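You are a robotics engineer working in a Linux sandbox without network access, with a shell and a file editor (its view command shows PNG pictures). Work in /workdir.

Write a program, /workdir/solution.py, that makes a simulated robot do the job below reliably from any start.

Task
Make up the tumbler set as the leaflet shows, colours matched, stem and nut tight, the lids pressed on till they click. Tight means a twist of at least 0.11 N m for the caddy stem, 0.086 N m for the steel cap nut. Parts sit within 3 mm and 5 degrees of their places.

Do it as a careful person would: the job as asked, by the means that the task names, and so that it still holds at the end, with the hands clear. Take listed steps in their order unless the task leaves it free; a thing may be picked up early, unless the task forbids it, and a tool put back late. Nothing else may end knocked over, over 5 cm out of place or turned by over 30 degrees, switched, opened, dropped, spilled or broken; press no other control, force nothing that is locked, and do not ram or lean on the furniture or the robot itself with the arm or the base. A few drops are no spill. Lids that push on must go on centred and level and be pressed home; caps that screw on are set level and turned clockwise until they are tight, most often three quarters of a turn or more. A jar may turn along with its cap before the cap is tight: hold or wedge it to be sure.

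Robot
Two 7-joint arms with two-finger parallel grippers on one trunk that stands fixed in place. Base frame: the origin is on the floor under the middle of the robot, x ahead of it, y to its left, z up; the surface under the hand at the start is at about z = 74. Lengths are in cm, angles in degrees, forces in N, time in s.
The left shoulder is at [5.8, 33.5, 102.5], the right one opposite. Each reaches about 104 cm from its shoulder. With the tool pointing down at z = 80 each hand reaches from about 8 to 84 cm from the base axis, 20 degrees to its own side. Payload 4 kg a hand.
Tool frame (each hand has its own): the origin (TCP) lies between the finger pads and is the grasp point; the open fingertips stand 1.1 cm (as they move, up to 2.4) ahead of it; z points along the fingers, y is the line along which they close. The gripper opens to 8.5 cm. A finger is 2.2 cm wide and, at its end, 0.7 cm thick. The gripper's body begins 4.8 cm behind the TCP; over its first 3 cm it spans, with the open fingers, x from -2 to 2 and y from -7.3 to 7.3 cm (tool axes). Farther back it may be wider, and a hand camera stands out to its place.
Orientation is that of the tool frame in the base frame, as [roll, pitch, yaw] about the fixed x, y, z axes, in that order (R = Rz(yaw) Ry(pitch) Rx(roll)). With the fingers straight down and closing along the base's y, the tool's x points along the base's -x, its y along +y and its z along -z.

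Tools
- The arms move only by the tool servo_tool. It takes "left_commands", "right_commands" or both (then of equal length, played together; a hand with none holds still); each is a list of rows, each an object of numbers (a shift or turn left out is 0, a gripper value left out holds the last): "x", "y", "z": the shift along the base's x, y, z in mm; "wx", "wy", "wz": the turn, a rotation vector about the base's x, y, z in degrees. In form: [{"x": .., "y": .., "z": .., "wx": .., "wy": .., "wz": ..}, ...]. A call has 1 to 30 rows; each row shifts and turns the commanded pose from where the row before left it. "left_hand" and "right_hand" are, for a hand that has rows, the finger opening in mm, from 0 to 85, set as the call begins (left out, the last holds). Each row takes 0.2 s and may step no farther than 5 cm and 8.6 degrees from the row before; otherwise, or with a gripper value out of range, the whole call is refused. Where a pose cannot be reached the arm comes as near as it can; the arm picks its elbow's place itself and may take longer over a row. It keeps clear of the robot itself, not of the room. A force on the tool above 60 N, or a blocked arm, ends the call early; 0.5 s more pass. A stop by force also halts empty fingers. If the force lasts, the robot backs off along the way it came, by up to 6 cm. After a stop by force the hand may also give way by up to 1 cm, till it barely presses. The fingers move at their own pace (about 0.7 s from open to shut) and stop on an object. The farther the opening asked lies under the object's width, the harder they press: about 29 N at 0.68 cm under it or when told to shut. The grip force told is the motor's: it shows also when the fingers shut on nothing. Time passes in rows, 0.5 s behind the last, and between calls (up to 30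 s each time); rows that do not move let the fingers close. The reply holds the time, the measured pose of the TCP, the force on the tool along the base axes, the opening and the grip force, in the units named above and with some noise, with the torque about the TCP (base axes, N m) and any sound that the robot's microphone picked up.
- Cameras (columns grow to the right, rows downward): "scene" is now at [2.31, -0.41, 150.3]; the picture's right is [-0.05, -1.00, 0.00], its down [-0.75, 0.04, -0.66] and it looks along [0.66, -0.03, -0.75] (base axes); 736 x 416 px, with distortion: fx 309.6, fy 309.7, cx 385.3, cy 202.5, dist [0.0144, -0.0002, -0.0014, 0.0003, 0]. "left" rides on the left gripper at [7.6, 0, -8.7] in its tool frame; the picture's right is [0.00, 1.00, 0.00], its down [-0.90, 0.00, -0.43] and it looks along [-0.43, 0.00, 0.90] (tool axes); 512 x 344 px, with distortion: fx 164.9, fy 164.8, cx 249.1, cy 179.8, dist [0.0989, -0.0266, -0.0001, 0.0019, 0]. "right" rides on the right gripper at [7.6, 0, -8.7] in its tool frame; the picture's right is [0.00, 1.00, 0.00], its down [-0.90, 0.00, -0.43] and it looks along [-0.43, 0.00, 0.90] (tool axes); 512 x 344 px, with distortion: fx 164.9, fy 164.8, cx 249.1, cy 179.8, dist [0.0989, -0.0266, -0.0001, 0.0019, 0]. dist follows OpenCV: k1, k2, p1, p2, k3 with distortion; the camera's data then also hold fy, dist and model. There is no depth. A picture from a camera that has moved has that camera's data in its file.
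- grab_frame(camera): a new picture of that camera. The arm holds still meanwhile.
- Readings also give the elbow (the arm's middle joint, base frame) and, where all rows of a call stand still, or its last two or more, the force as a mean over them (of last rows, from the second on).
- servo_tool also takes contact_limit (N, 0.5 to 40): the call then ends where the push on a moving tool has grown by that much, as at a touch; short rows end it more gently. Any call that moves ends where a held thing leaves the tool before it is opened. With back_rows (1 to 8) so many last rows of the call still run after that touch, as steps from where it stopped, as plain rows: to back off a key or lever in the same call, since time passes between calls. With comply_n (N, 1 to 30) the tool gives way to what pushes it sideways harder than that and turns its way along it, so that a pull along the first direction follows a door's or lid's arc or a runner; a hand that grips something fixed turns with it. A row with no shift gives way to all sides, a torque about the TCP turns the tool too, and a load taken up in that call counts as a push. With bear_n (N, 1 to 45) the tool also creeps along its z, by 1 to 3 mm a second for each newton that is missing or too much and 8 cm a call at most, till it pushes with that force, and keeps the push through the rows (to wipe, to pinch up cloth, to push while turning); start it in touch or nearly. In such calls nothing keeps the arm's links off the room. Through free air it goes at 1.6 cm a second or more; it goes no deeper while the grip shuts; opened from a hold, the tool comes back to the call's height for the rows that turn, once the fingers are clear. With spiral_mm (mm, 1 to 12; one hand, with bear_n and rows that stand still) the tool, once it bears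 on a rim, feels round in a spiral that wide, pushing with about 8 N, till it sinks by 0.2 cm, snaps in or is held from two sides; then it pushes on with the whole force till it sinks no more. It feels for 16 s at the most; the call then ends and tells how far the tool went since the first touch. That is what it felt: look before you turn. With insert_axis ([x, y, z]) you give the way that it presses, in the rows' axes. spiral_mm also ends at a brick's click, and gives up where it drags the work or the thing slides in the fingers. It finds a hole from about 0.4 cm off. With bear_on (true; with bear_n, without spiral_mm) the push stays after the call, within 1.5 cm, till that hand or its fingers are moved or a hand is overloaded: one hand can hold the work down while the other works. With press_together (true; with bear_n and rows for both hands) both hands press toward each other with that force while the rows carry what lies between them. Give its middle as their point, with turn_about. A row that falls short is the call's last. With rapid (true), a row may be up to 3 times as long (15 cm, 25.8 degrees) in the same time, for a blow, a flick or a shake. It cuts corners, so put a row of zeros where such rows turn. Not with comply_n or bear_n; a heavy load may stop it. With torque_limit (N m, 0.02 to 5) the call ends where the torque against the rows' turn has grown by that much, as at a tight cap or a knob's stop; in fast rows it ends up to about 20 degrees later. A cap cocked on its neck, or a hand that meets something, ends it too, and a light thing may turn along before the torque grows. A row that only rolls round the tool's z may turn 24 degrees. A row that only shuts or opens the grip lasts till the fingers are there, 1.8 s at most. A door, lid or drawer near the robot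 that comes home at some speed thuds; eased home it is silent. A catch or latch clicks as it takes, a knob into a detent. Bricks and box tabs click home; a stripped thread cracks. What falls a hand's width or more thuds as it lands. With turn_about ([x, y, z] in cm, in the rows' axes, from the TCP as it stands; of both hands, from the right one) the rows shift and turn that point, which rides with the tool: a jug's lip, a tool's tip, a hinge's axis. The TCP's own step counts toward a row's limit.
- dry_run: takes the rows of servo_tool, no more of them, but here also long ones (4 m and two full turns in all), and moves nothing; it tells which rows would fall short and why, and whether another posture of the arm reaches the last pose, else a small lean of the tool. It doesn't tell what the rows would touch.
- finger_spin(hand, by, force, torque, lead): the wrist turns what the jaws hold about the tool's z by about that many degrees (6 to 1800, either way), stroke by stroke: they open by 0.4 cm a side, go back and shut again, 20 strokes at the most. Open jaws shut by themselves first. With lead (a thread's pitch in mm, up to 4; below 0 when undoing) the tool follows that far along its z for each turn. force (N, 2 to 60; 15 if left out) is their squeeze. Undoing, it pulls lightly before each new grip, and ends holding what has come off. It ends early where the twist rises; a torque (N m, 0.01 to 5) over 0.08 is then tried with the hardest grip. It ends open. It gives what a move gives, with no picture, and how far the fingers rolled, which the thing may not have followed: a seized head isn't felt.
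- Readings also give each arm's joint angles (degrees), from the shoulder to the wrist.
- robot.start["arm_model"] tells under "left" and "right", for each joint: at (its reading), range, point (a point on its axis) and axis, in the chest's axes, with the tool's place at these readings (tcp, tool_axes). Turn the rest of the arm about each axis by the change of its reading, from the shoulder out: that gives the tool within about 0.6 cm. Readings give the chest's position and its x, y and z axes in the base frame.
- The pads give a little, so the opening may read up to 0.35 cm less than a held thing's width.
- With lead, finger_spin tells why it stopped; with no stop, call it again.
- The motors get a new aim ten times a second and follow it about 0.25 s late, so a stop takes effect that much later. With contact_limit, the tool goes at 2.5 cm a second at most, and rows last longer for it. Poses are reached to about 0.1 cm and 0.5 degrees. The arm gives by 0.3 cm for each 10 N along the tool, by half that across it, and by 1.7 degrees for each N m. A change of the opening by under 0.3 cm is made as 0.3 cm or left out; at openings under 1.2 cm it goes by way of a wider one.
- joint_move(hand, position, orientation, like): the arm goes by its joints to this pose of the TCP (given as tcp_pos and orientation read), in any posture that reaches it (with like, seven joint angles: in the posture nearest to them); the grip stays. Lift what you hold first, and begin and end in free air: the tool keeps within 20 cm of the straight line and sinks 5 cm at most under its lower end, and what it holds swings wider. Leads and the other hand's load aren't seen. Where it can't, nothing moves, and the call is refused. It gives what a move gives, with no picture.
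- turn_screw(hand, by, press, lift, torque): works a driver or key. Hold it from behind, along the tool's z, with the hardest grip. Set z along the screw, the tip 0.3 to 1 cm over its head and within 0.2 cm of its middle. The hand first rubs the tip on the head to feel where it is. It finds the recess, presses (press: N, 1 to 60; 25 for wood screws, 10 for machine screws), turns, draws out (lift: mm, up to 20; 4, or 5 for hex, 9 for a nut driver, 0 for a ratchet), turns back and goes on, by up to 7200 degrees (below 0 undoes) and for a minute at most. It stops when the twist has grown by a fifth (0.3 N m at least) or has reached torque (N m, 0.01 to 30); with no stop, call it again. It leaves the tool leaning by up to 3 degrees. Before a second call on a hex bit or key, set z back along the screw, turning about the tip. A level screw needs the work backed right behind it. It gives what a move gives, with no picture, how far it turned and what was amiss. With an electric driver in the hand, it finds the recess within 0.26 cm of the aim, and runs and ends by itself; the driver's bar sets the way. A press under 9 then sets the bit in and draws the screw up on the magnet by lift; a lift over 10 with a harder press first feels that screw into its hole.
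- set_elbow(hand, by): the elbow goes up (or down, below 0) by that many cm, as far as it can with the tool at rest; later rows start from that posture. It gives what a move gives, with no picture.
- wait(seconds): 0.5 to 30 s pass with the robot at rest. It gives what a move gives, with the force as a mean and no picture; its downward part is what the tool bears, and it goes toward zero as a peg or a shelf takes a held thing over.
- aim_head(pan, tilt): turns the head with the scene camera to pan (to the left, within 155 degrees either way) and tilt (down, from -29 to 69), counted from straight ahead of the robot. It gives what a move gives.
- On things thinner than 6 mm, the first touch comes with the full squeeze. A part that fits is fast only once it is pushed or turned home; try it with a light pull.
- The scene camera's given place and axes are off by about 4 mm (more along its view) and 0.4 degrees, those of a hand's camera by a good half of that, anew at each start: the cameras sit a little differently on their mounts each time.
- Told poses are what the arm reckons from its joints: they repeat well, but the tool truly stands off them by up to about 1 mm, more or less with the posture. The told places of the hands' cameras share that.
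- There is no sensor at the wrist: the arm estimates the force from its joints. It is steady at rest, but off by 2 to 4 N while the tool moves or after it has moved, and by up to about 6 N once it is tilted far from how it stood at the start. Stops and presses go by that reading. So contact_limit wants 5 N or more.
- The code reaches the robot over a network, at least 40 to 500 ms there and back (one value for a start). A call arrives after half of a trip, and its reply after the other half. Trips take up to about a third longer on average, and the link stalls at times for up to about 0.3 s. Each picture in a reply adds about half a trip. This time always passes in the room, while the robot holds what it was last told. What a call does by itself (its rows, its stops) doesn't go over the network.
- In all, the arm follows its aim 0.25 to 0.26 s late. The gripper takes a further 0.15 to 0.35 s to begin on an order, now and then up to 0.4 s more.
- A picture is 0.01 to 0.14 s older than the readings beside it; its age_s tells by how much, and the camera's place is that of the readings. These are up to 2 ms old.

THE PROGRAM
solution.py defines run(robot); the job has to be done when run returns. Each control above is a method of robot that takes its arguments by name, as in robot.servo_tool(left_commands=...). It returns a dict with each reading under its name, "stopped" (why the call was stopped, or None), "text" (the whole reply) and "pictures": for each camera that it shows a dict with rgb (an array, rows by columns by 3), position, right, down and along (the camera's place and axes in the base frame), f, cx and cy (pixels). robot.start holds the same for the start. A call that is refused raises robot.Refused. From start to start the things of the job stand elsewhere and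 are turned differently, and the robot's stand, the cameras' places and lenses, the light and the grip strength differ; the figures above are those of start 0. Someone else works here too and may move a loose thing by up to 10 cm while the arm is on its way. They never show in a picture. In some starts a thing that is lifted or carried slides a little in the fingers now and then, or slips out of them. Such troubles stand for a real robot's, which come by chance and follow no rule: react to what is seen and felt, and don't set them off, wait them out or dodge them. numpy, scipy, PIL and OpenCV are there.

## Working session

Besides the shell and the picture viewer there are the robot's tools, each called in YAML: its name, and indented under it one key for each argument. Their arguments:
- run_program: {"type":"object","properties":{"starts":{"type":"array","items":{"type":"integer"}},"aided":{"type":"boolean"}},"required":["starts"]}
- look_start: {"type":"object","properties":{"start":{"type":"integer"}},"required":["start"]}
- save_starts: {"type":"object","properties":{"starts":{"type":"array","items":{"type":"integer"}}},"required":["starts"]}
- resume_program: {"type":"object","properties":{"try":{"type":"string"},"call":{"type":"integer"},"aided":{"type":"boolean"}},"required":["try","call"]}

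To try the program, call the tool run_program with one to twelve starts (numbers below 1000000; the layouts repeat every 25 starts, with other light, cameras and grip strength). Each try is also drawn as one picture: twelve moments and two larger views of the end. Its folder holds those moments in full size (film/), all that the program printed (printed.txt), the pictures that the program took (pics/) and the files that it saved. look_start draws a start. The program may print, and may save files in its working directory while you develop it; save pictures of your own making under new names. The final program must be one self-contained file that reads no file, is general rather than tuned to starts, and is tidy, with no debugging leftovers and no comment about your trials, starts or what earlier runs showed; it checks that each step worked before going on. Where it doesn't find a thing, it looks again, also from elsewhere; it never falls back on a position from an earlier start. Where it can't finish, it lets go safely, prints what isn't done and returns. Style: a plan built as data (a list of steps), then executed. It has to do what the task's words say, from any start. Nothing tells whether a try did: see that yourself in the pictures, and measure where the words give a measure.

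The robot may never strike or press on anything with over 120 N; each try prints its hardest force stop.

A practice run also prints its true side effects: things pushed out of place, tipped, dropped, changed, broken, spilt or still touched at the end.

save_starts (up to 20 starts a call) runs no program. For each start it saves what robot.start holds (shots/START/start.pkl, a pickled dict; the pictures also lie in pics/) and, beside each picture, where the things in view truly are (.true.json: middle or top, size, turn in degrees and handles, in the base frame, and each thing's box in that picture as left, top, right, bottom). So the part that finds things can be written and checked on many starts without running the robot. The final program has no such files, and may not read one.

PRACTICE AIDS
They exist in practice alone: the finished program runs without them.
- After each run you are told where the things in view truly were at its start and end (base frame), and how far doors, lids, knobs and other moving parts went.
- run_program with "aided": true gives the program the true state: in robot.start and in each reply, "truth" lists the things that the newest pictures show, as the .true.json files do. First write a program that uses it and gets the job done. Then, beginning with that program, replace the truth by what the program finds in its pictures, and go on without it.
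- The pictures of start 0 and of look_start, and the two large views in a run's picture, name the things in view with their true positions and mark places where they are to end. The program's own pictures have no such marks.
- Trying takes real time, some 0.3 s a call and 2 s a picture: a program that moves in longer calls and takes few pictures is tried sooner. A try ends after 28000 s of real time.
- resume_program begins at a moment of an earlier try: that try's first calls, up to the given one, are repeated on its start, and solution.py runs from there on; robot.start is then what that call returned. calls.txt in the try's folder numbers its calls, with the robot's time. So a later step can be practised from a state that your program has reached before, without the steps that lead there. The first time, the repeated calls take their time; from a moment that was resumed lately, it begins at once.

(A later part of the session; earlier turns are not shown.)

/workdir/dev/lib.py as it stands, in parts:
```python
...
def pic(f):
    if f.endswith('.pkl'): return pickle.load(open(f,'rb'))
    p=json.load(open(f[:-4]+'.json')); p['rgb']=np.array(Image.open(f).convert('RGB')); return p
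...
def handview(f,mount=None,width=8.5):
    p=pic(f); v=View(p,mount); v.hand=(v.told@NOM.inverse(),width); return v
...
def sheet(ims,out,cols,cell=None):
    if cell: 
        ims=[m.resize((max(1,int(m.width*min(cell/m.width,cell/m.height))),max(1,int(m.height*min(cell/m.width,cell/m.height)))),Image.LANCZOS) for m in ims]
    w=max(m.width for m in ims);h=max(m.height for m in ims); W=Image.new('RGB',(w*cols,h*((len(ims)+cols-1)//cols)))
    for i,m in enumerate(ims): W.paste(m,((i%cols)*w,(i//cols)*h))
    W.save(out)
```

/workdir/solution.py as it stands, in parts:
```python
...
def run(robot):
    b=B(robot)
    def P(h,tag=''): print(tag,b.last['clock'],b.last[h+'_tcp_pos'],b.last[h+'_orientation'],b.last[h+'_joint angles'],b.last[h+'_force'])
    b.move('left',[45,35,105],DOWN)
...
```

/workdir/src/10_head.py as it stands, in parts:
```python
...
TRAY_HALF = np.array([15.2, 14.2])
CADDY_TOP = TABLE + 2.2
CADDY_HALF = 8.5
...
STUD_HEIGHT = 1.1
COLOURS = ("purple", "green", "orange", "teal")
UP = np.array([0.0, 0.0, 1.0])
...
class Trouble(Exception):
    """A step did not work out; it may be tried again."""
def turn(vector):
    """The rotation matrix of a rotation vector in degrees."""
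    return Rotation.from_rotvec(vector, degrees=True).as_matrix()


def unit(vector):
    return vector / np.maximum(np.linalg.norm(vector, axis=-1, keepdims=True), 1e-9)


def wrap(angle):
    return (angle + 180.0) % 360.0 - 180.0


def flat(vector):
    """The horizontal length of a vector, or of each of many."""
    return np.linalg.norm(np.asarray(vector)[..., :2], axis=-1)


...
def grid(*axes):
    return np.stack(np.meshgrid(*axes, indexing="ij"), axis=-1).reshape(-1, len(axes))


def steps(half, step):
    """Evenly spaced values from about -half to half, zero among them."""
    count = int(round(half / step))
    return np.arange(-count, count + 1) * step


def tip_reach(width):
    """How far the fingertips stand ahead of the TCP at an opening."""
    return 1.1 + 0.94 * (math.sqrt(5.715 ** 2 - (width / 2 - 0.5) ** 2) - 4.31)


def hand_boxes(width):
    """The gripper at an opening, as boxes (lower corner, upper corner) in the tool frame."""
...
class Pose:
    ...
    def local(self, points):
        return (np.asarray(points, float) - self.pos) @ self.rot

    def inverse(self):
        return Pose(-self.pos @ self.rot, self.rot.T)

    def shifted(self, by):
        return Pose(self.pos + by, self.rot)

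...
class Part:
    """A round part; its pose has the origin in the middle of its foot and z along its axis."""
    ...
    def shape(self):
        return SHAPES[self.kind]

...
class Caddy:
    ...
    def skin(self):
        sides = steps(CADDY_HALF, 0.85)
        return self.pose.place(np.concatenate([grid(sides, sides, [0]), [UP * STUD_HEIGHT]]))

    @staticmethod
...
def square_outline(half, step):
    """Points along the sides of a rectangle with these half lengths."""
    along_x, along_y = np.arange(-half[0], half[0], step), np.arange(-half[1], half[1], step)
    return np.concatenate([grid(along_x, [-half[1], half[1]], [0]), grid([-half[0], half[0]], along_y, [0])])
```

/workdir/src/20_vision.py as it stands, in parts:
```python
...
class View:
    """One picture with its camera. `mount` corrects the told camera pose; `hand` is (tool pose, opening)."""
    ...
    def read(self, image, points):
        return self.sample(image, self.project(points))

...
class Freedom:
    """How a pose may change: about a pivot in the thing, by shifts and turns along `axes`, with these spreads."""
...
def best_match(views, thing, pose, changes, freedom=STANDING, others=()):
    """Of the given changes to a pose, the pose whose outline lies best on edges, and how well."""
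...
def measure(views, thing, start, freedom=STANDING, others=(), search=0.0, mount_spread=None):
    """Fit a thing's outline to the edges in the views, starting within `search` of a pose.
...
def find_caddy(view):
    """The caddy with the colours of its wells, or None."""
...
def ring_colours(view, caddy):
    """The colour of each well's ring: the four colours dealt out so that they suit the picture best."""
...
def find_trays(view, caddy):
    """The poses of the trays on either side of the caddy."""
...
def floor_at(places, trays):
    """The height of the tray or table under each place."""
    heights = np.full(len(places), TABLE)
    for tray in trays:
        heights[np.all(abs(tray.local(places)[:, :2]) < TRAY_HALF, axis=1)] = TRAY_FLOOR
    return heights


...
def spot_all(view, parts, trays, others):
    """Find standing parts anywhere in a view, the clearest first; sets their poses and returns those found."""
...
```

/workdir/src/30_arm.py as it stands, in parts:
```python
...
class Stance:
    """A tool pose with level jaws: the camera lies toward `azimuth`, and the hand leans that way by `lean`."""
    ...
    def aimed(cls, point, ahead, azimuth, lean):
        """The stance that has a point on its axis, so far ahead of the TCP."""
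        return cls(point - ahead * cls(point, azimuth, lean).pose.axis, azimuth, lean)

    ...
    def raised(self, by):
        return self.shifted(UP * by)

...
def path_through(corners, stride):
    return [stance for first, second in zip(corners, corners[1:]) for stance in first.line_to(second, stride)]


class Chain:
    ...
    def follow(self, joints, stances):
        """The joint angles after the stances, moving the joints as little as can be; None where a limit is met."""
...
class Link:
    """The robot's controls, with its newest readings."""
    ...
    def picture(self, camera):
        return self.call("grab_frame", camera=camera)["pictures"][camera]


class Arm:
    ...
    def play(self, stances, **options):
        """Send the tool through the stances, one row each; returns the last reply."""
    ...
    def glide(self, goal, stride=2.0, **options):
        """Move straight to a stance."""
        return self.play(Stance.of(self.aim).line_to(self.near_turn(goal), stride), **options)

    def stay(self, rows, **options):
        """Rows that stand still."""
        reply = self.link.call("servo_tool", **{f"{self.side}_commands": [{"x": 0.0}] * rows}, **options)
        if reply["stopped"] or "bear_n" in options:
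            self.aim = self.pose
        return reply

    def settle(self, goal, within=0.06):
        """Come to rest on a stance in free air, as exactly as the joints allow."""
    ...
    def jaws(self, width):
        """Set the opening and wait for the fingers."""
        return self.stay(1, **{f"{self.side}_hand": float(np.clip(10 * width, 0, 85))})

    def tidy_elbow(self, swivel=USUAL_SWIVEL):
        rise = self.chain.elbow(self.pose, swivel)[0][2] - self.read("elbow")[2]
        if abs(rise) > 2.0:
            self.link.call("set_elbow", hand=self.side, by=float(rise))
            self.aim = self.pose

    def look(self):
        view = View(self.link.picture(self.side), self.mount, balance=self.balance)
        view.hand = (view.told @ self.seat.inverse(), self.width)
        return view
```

```bash
cd /workdir && python - <<'E'
p='/workdir/src/10_head.py'; s=open(p).read()
s=s.replace('''        sides = steps(CADDY_HALF, 0.85)
        return self.pose.place(np.concatenate([grid(sides, sides, [0]), [UP * STUD_HEIGHT]]))
''','''        return self.pose.place([UP * STUD_HEIGHT])
''')
open(p,'w').write(s)
E
cat > src/40_room.py <<'E'

# ----------------------------------------------------------------------------------------------
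# Keeping clear of things
# ----------------------------------------------------------------------------------------------

class Room:
    """What a hand has to keep clear of: points on the things that stand about, and the surfaces under them."""

    def __init__(self, things, trays, caddy):
        self.trays, self.caddy = trays, caddy
        rims = [tray.place(square_outline(TRAY_HALF, 0.8)) for tray in trays]
        self.points = np.concatenate([thing.skin() for thing in things] + rims + [np.zeros((1, 3))])

    def floor(self, places):
        on_caddy = abs(self.caddy.pose.local(places)[:, :2]).max(axis=1) < CADDY_HALF + 0.3
        return np.where(on_caddy, CADDY_TOP, floor_at(places, self.trays))

    def hand_gap(self, stance, width):
        """How far the hand is from the nearest thing (3 at most), and how high above the surface under it."""
        pose, boxes = stance.pose, hand_boxes(width)
        points = pose.local(self.points)
        points = points[np.all((points > boxes.min(axis=(0, 1)) - 3) & (points < boxes.max(axis=(0, 1)) + 3), axis=1)]
        outside = np.maximum(np.maximum(boxes[:, 0] - points[:, None], points[:, None] - boxes[:, 1]), 0)
        corners = pose.place(boxes[:, BOX_CORNERS, [0, 1, 2]].reshape(-1, 3))
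        return np.linalg.norm(outside, axis=2).min(initial=3.0), np.min(corners[:, 2] - self.floor(corners))

    def part_gap(self, part):
        """How far a part is from the nearest thing or surface."""
        points, skin = part.pose.local(self.points), part.skin()
        gaps = [np.hypot(np.maximum(flat(points) - radius, 0),
                         np.maximum(abs(points[:, 2] - (top + bottom) / 2) - (top - bottom) / 2, 0)).min()
                for radius, bottom, top in part.shape.sections]
        return min(*gaps, np.min(skin[:, 2] - self.floor(skin)))

    def gap(self, arm, stance):
        """How far an arm's hand, with what it holds, would be from everything."""
        gaps = self.hand_gap(stance, arm.width)
        return min(*gaps, self.part_gap(replace(arm.load, pose=stance.pose @ arm.hold)) if arm.load else 3.0)


BOX_CORNERS = grid([0, 1], [0, 1], [0, 1])


def ways(room, arm, start, goal):
    """Free ways between two stances, as lists of corners, the simplest first."""
    margin = min(1.8, room.gap(arm, start) - 0.15, room.gap(arm, goal) - 0.15)
    ease = min(0.0, arm.chain.ease(start) - 0.1, arm.chain.ease(goal) - 0.1)
    if margin < 0.05:
        margin = 0.0 if room.gap(arm, goal) > 0.1 else math.inf

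    def free(*corners):
        return all(arm.chain.ease(stance) >= ease and room.gap(arm, stance) >= margin
                   for stance in path_through(corners, 1.5))

    def way_home(stance):
        inward = unit((home - stance.pos) * [1, 1, 0])
        for rise, back in sorted(grid([0, 3, 7, 12, 18, 25], [0, 4, 10, 20]).tolist(), key=sum):
            corners = [stance, stance.shifted(UP * rise + inward * back), replace(stance, pos=home)]
            if free(*corners):
                return corners
        return None

    swing = wrap(goal.azimuth - start.azimuth)
    short, long = (replace(goal, azimuth=start.azimuth + by) for by in (swing, swing - math.copysign(360, swing)))
    if free(start, short):
        yield [start, short]
    for rise in (0, 3, 7, 12):
        height = max(start.pos[2], goal.pos[2]) + rise
        corners = [start, start.raised(height - start.pos[2]), short.raised(height - goal.pos[2]), short]
        if free(*corners):
            yield corners
            break
    for place in ((44, 14, 98), (42, 26, 104), (40, 8, 104)):
        home = np.array(place, float) * [1, arm.chain.outward, 1]
        out, back = way_home(start), way_home(short)
        if out and back:
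            if free(out[-1], back[-1]):
                yield out + back[::-1]
            for end in (short, long):
                upright = [Stance(home, start.azimuth, 0.0), Stance(home, end.azimuth, 0.0)]
                if free(out[-1], *upright, replace(end, pos=home)):
                    yield out + upright + [replace(corner, azimuth=end.azimuth) for corner in back[::-1]]


def travel(room, arm, goal, then=()):
    """Take a hand through free air to a stance, so that it can go on through the stances `then`."""
    arm.tidy_elbow()
    for corners in ways(room, arm, Stance.of(arm.aim), goal):
        onward = [corners[-1]] + [replace(stance, azimuth=corners[-1].azimuth + wrap(stance.azimuth - goal.azimuth))
                                  for stance in then]
        path = path_through(corners, 3.5)
        if arm.chain.follow(arm.read("joint angles"), path + path_through(onward, 3.5)) is not None:
            reply = arm.play(path)
            if reply["stopped"]:
                raise Trouble(f"the {arm.side} hand was stopped on its way: {reply['stopped']}")
            arm.settle(goal, within=0.3)
            return True
    return False
E
cat > dev/tail_exp.py <<'E'

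# ---------------- dev helpers -----------------
import pickle, time
from PIL import Image
np.set_printoptions(precision=2, suppress=True, linewidth=170)
_call = Link.call
VERB = [True]
def _logged(self, control, **k):
    r = _call(self, control, **k)
    Link.n = getattr(Link, 'n', 0) + 1
    if VERB[0] and control != 'grab_frame':
        h = k.get('hand') or ('left' if 'left_commands' in k else 'right')
        extra = [l for l in r['text'].split('\n') if not l.startswith(('clock', 'left_', 'right_', 'chest', 'head'))]
        opts = {a: b for a, b in k.items() if not a.endswith('commands') and a != 'hand'}
        if opts or extra or VERB[0] > 1:
            print(Link.n, r['clock'], control[:5], h[0], opts, r[h + '_tcp_pos'], 'F', r[h + '_force'], 'T', r[h + '_wrist_torque'], 'w', r[h + '_width'], r[h + '_grasp_force'], '|'.join(extra))
    return r
Link.call = _logged
E
cat > dev/build.sh <<'E'
#!/bin/bash
# usage: build.sh [tail files...]
cd /workdir; cat src/[0-9]*.py "$@" > solution.py; python -m py_compile solution.py
E
chmod +x dev/build.sh
cat > dev/e1.py <<'E'
def run(robot):
    link = Link(robot); L, R = Arm(link, 'left'), Arm(link, 'right')
    for a in (L, R): a.glide(Stance(np.array([42, 50 * a.chain.outward, 112.]), 180, 0), 4)
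    R.stay(2)
    v = View(link.picture('scene')); cad = find_caddy(v); cad.colours = ring_colours(v, cad); trays = find_trays(v, cad)
    parts = [Part(k, c) for k, cols in [('tumbler', COLOURS), ('boot', COLOURS), ('lid', COLOURS), ('stem', ['wood']), ('holder', ['wood'] * 4), ('grip', ['brown'])] for c in cols]
    f = spot_all(v, parts, trays, [cad]); print([(p.name, p.pose.pos.round(1).tolist()) for p in f])
    room = Room(f + [cad], trays, cad)
    views = []
    for d, az, lean in [((-3, 0, 10), 180, 0), ((-1, 0, 5), 180, 35), ((-2, -3, 7), 110, 10), ((-2, 3, 7), 215, 10)]:
        ok = travel(room, R, Stance(cad.pose.pos + d, az, lean)); print(ok, R.read('joint angles')); views.append(R.look())
    near = steps(1.8, 0.15)
    p = best_match(views[:1], cad, cad.pose, grid(near, near, [0], [0], [0], steps(2, 1)))[0]
    fit = measure(views, cad, p, Freedom((2, 2, .2, .2, .2, 10)), mount_spread=(.3, .3, .3, .4, .4, .4))
    R.mount = views[0].told.inverse() @ views[0].pose
    print(fit.pose.pos, fit.pose.yaw, fit.pose.tilt, fit.support, R.mount.pos)
    cad.pose = Pose(fit.pose.pos, turn(UP * fit.pose.yaw))
    VERB[0] = 2
    # pull by the bridge between the near wells
    g = Stance.aimed(cad.pose.place([-4.4, 0, -0.7]), tip_reach(3.7), 180 + cad.pose.yaw, 0)
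    R.jaws(5.2)
    print(travel(room, R, g.raised(4), [g]))
    R.settle(g.raised(2)); R.look()
    R.glide(g, 0.5, contact_limit=8); R.jaws(0); R.look()
    for i in range(4):
        R.glide(g.shifted([-2. * (i + 1), 0, 0]), 0.5)
    R.stay(3); R.look()
    R.jaws(5.2); R.glide(R.stance.raised(6)); R.stay(3)
    view = R.look(); fit = measure([view], cad, cad.pose.shifted([-8, 0, 0]), LYING_FLAT, search=1.0); print(fit.pose.pos, fit.pose.yaw, fit.support)
    pickle.dump((cad.pose.pos, fit.pose.pos, fit.pose.rot, R.mount.pos, R.mount.rot), open('state.pkl', 'wb'))
E
dev/build.sh dev/tail_exp.py dev/e1.py
```

```text
(no output)
```

run_program:
  starts: [4]

```text
start 4: the program ran to its end; ended at 60 s after 39 calls; force stops 0; side effects: none; picture: runs/007_start4/film.png
truly, at the start (base frame, cm): tumbler caddy middle [67.6, 0.0, 75.6], turned -90.0 degrees; teal silicone boot middle [66.7, 38.4, 75.9], turned 71.0 degrees; teal tumbler middle [68.4, 25.5, 79.3], turned -90.0 degrees; steel straw middle [74.1, -17.6, 81.7], turned -94.0 degrees; orange silicone boot middle [53.4, 33.5, 75.9], turned -90.0 degrees; orange tumbler middle [76.1, 25.5, 79.3], turned -90.0 degrees; steel straw middle [73.7, -22.8, 81.7], turned -94.0 degrees; green silicone boot middle [60.9, 22.5, 75.9], turned -90.0 degrees; green tumbler middle [55.1, 40.6, 79.3], turned 6.0 degrees; steel straw middle [73.4, -28.0, 81.7], turned -94.0 degrees; purple silicone boot middle [53.5, 24.8, 75.9], turned 165.0 degrees; purple tumbler middle [74.9, 34.6, 79.3], turned 20.0 degrees; steel straw middle [73.0, -33.1, 81.7], turned -94.0 degrees; round caddy grip middle [57.5, -38.8, 75.5], turned 134.0 degrees; teal tumbler lid middle [65.7, -30.0, 75.4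], turned 153.0 degrees; orange tumbler lid middle [61.0, -18.1, 75.4], turned -94.0 degrees
truly, at the end (base frame, cm): tumbler caddy middle [59.7, 0.0, 75.6], turned -90.0 degrees; teal silicone boot middle [66.7, 38.4, 75.9], turned 71.0 degrees; teal tumbler middle [68.4, 25.5, 79.3], turned -90.0 degrees; steel straw middle [74.1, -17.6, 81.7], turned -94.0 degrees; orange silicone boot middle [53.4, 33.5, 75.9], turned -90.0 degrees; orange tumbler middle [76.1, 25.5, 79.3], turned -90.0 degrees; steel straw middle [73.7, -22.8, 81.7], turned -94.0 degrees; green silicone boot middle [60.9, 22.5, 75.9], turned -90.0 degrees; green tumbler middle [55.1, 40.6, 79.3], turned 6.0 degrees; steel straw middle [73.4, -28.0, 81.7], turned -94.0 degrees; purple silicone boot middle [53.5, 24.8, 75.9], turned 165.0 degrees; purple tumbler middle [74.9, 34.6, 79.3], turned 20.0 degrees; steel straw middle [73.0, -33.1, 81.7], turned -94.0 degrees; round caddy grip middle [57.5, -38.8, 75.5], turned 134.0 degrees; teal tumbler lid middle [65.7, -30.0, 75.4], turned 153.0 degrees; orange tumbler lid middle [61.0, -18.1, 75.4], turned -94.0 degrees
3, 0.13, -0.28] w 5.25 0.0 right joints allow a turn about the tool's z of: [360.0, -20.0]
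21 35.7 set_e r {'by': 4.567645414934063} [65.33, 2.16, 83.22] F [0.2, -2.4, 1.0] T [0.34, 0.2, -0.12] w 5.25 0.1 
22 37.4 servo r {} [63.33, -0.01, 81.73] F [-0.1, -0.4, -0.1] T [-0.07, 0.06, -0.14] w 5.25 0.0 right joints allow a turn about the tool's z of: [340.0, -40.0]
23 38.9 servo r {} [63.32, 0.02, 81.73] F [0.0, -0.3, -0.4] T [-0.05, 0.09, -0.16] w 5.25 0.2 right joints allow a turn about the tool's z of: [340.0, -40.0]
True
24 40.6 servo r {} [63.22, -0.0, 79.68] F [1.0, -0.7, 0.9] T [0.0, 0.1, 0.04] w 5.25 0.1 right joints allow a turn about the tool's z of: [340.0, -40.0]
25 42.1 servo r {} [63.23, -0.0, 79.69] F [1.0, -0.8, 0.8] T [0.01, 0.09, 0.05] w 5.25 0.0 right joints allow a turn about the tool's z of: [340.0, -40.0]
27 43.9 servo r {'contact_limit': 8} [63.27, 0.04, 77.7] F [-0.4, -2.0, 1.6] T [0.17, 0.2, -0.12] w 5.25 0.0 right joints allow a turn about the tool's z of: [350.0, -40.0]
28 45.9 servo r {'right_hand': 0.0} [63.26, 0.03, 77.78] F [-0.9, -4.1, 2.0] T [0.19, 0.23, -0.16] w 4.12 28.9 right joints allow a turn about the tool's z of: [350.0, -40.0]
30 48.4 servo r {} [61.29, 0.05, 77.71] F [0.7, -0.9, 0.4] T [0.28, 0.31, -0.25] w 4.12 28.2 right joints allow a turn about the tool's z of: [350.0, -50.0]
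31 49.9 servo r {} [59.3, 0.05, 77.78] F [1.2, -0.5, 1.3] T [0.11, 0.53, -0.32] w 4.12 28.6 right joints allow a turn about the tool's z of: [350.0, -50.0]
32 51.5 servo r {} [57.29, 0.05, 77.75] F [0.2, 0.1, 0.7] T [0.06, 0.24, -0.26] w 4.12 28.6 right joints allow a turn about the tool's z of: [350.0, -60.0]
33 53.0 servo r {} [55.29, 0.04, 77.8] F [0.5, 0.9, -0.2] T [-0.1, 0.19, -0.08] w 4.12 28.4 right joints allow a turn about the tool's z of: [360.0, -60.0]
34 54.3 servo r {} [55.29, 0.04, 77.77] F [0.4, 0.8, -0.3] T [-0.08, 0.18, -0.09] w 4.12 28.1 right joints allow a turn about the tool's z of: [360.0, -60.0]
36 56.6 servo r {'right_hand': 52.0} [55.28, 0.04, 77.77] F [0.0, -1.1, 0.2] T [0.18, 0.23, -0.16] w 5.16 0.1 right joints allow a turn about the tool's z of: [360.0, -60.0]
37 58.1 servo r {} [55.33, 0.02, 83.87] F [0.0, 0.4, -1.2] T [-0.3, -0.02, -0.41] w 5.16 0.0 right joints allow a turn about the tool's z of: [350.0, -60.0]
38 59.4 servo r {} [55.3, 0.02, 83.78] F [0.0, 0.4, -1.2] T [-0.27, -0.03, -0.42] w 5.16 0.1 right joints allow a turn about the tool's z of: [350.0, -60.0]
[59.7   0.07 76.16] -0.2971695250930156 1.0
```

```bash
cd /workdir
head -12 runs/007_start4/printed.txt | cut -c1-900; tail -5 runs/007_start4/calls.txt | cut -c1-200; ls runs/007_start4 runs/007_start4/pics | head -40
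```

```text
1 2.8 servo l {} [42.01, 49.89, 112.02] F [1.7, -1.8, 2.4] T [0.23, 0.27, -0.05] w 8.53 0.0 left joints allow a turn about the tool's z of: [20.0, -360.0]
2 5.9 servo r {} [41.97, -50.01, 112.01] F [0.8, -0.5, -0.5] T [0.07, 0.21, -0.31] w 8.53 0.0 right joints allow a turn about the tool's z of: [360.0, -20.0]
3 7.0 servo r {} [41.98, -50.0, 112.02] F [0.3, -0.6, -0.5] T [0.09, 0.15, -0.32] w 8.53 0.1 right joints allow a turn about the tool's z of: [360.0, -20.0]
[('purple tumbler', [74.8, 33.6, 74.6]), ('green tumbler', [55.2, 40.0, 74.0]), ('teal tumbler', [68.4, 24.4, 74.6]), ('purple boot', [54.0, 24.0, 74.6]), ('green boot', [61.2, 21.6, 74.6]), ('orange boot', [53.6, 32.8, 74.6]), ('teal boot', [67.6, 38.0, 74.0]), ('green lid', [53.2, -18.4, 74.6]), ('stem', [72.4, -40.0, 74.6]), ('holder', [73.6, -34.4, 74.6]), ('holder', [74.0, -29.2, 74.6]), ('holder', [74.8, -18.8, 74.6]), ('holder', [74.4, -24.0, 74.6]), ('orange tumbler', [76.0, 24.8, 74.6]), ('purple lid', [50.8, -28.4, 74.6]), ('orange lid', [60.8, -18.8, 74.6]), ('grip', [57.6, -40.0, 74.6]), ('teal lid', [66.0, -31.2, 74.6])]
5 9.1 set_e r {'by': 2.523098129716857} [41.98, -50.0, 112.01] F [0.2, -0.6, -0.5] T [0.09, 0.13, -0.33] w 8.53 0.1 right hand out of reach, approached as far as the arm can: row 1
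6 13.4 servo r {} [64.45, -0.87, 86.3] F [0.4, -1.4, 0.9] T [0.06, 0.17, -0.39] w 8.53 0.1 right joints allow a turn about the tool's z of: [330.0, -40.0]
7 14.9 servo r {} [64.4, -0.86, 86.34] F [0.3, -1.2, -0.1] T [-0.07, 0.03, -0.45] w 8.53 0.0 right joints allow a turn about the tool's z of: [330.0, -40.0]
True [ 14.6  66.4 -51.5  42.7  46.1  84.6 133.1]
9 16.7 set_e r {'by': 2.4642174697091406} [64.43, -0.88, 86.32] F [0.0, -0.7, 0.6] T [0.09, -0.02, -0.21] w 8.53 0.1 
10 18.5 servo r {} [66.5, -0.87, 81.26] F [0.0, 0.1, 0.9] T [-0.1, 0.16, -0.05] w 8.53 0.1 right joints allow a turn about the tool's z of: [360.0, -90.0]
11 20.0 servo r {} [66.49, -0.83, 81.22] F [-0.2, 0.0, 1.2] T [-0.05, 0.16, -0.09] w 8.53 0.1 right joints allow a turn about the tool's z of: [360.0, -90.0]
True [31.9 50.3 -8.4 87.1 66.2 28.5 88. ]
35 54.5 s grab_frame
36 56.6 s servo_tool
37 58.1 s servo_tool
38 59.4 s servo_tool
39 59.6 s grab_frame
runs/007_start4:
calls.txt
film
film.png
pics
printed.txt
solution.py
state.pkl

runs/007_start4/pics:
000_left.json
000_left.png
000_right.json
000_right.png
000_scene.json
000_scene.png
005_scene.json
005_scene.png
010_right.json
010_right.png
015_right.json
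015_right.png
020_right.json
020_right.png
024_right.json
024_right.png
033_right.json
033_right.png
036_right.json
036_right.png
044_right.json
044_right.png
049_right.json
049_right.png
```

View /workdir/runs/007_start4/film.png

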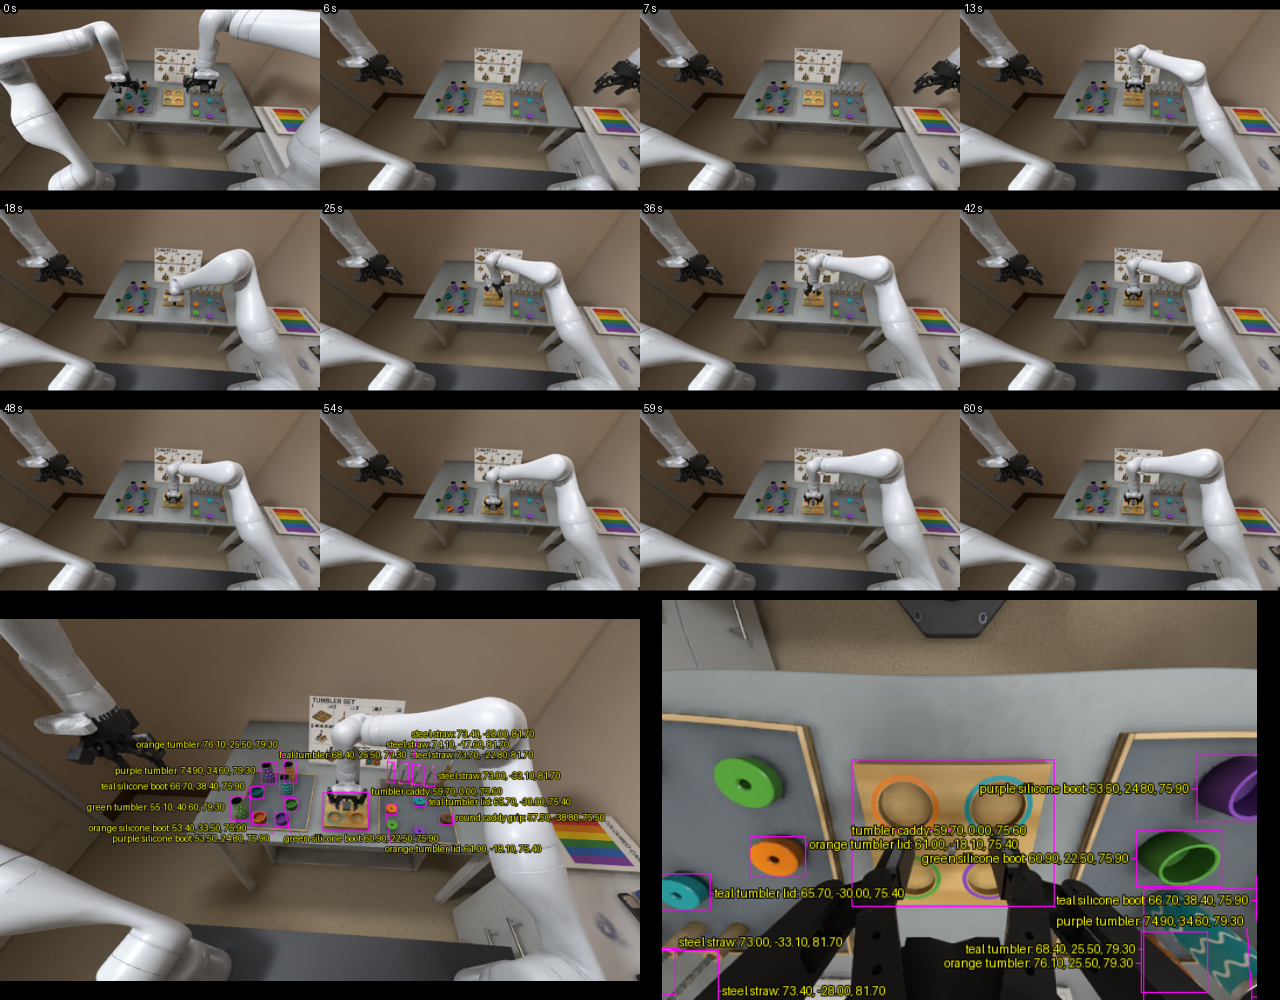

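```bash
cd /workdir && cat > /tmp/t.py <<'E'
import sys; sys.path.insert(0,'dev')
from lib import *
ims=[]
for s in range(1,13):
    for side,nm in (('right','r0'),('left','l0')):
        v=handview(f'runs/005_start{s}/x_{nm}.pkl')
        xs=np.arange(86,42,-.12); ys=np.arange(-5,-62,-.12) if side=='right' else np.arange(58,1,-.12)
        top=v.read(v.image,grid(xs,ys,[75.0])).reshape(len(xs),len(ys),3)
        if side=='right': ims.append(Image.fromarray(top.astype(np.uint8)))
sheet(ims,'/tmp/a.png',4,400)
E
python /tmp/t.py
```

```text
(no output)
```

View /tmp/a.png

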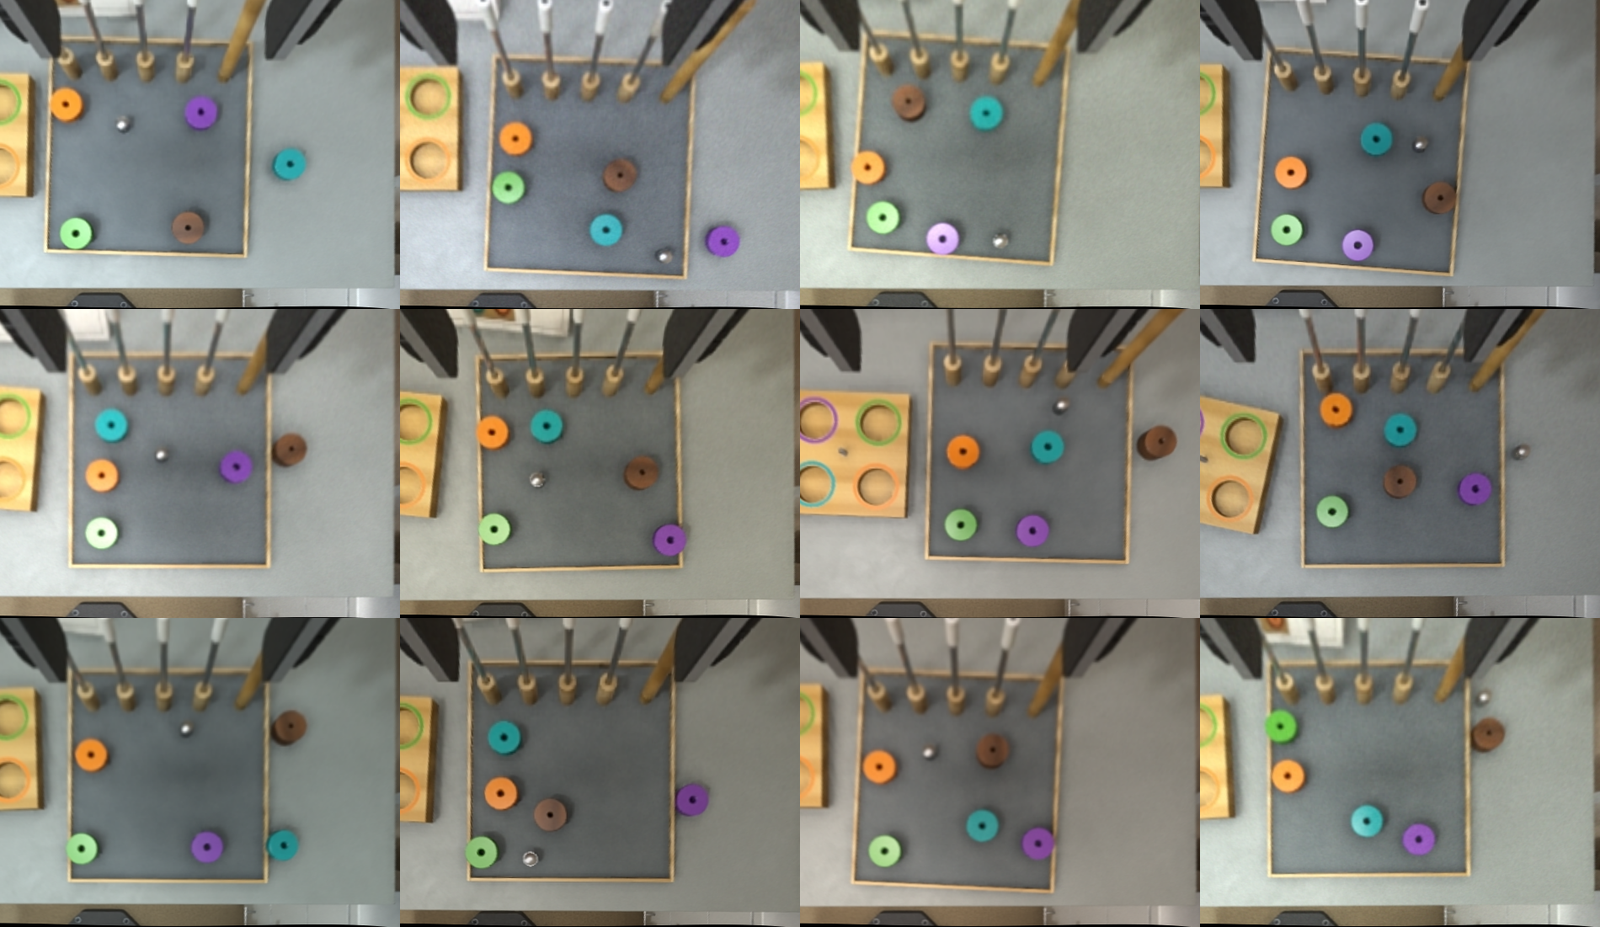

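```bash
cd /workdir && cat > /tmp/t.py <<'E'
import sys; sys.path.insert(0,'dev')
from lib import *
ims=[]
for s in range(1,9):
    sv=View(pic(f'/workdir/runs/005_start{s}/x_scene.pkl')); cad=find_caddy(sv); tr=find_trays(sv,cad)
    v=handview(f'runs/005_start{s}/x_l0.pkl')
    xs=np.arange(86,42,-.12); ys=np.arange(58,1,-.12)
    top=v.read(v.image,grid(xs,ys,[75.2])).reshape(len(xs),len(ys),3)
    im=Image.fromarray(top.astype(np.uint8)); d=ImageDraw.Draw(im)
    for p in tr[0].place(square_outline(TRAY_HALF,1)): d.point(((58-p[1])/.12,(86-p[0])/.12),fill=(255,0,0)); d.point(((58-p[1])/.12+1,(86-p[0])/.12),fill=(255,0,0))
    ims.append(im); print(s,tr[0].pos,tr[0].yaw)
sheet(ims,'/tmp/a.png',4,400)
E
python /tmp/t.py
```

```text
1 [64.4  29.2  75.05] 0.0
2 [64.4  25.6  75.05] 0.0
3 [64.4  28.   75.05] 0.0
4 [64.4  21.6  75.05] 0.0
5 [65.2  29.2  75.05] 0.0
6 [63.2  28.   75.05] 0.0
7 [65.6  19.6  75.05] 0.0
8 [64.4  24.4  75.05] 0.0
```

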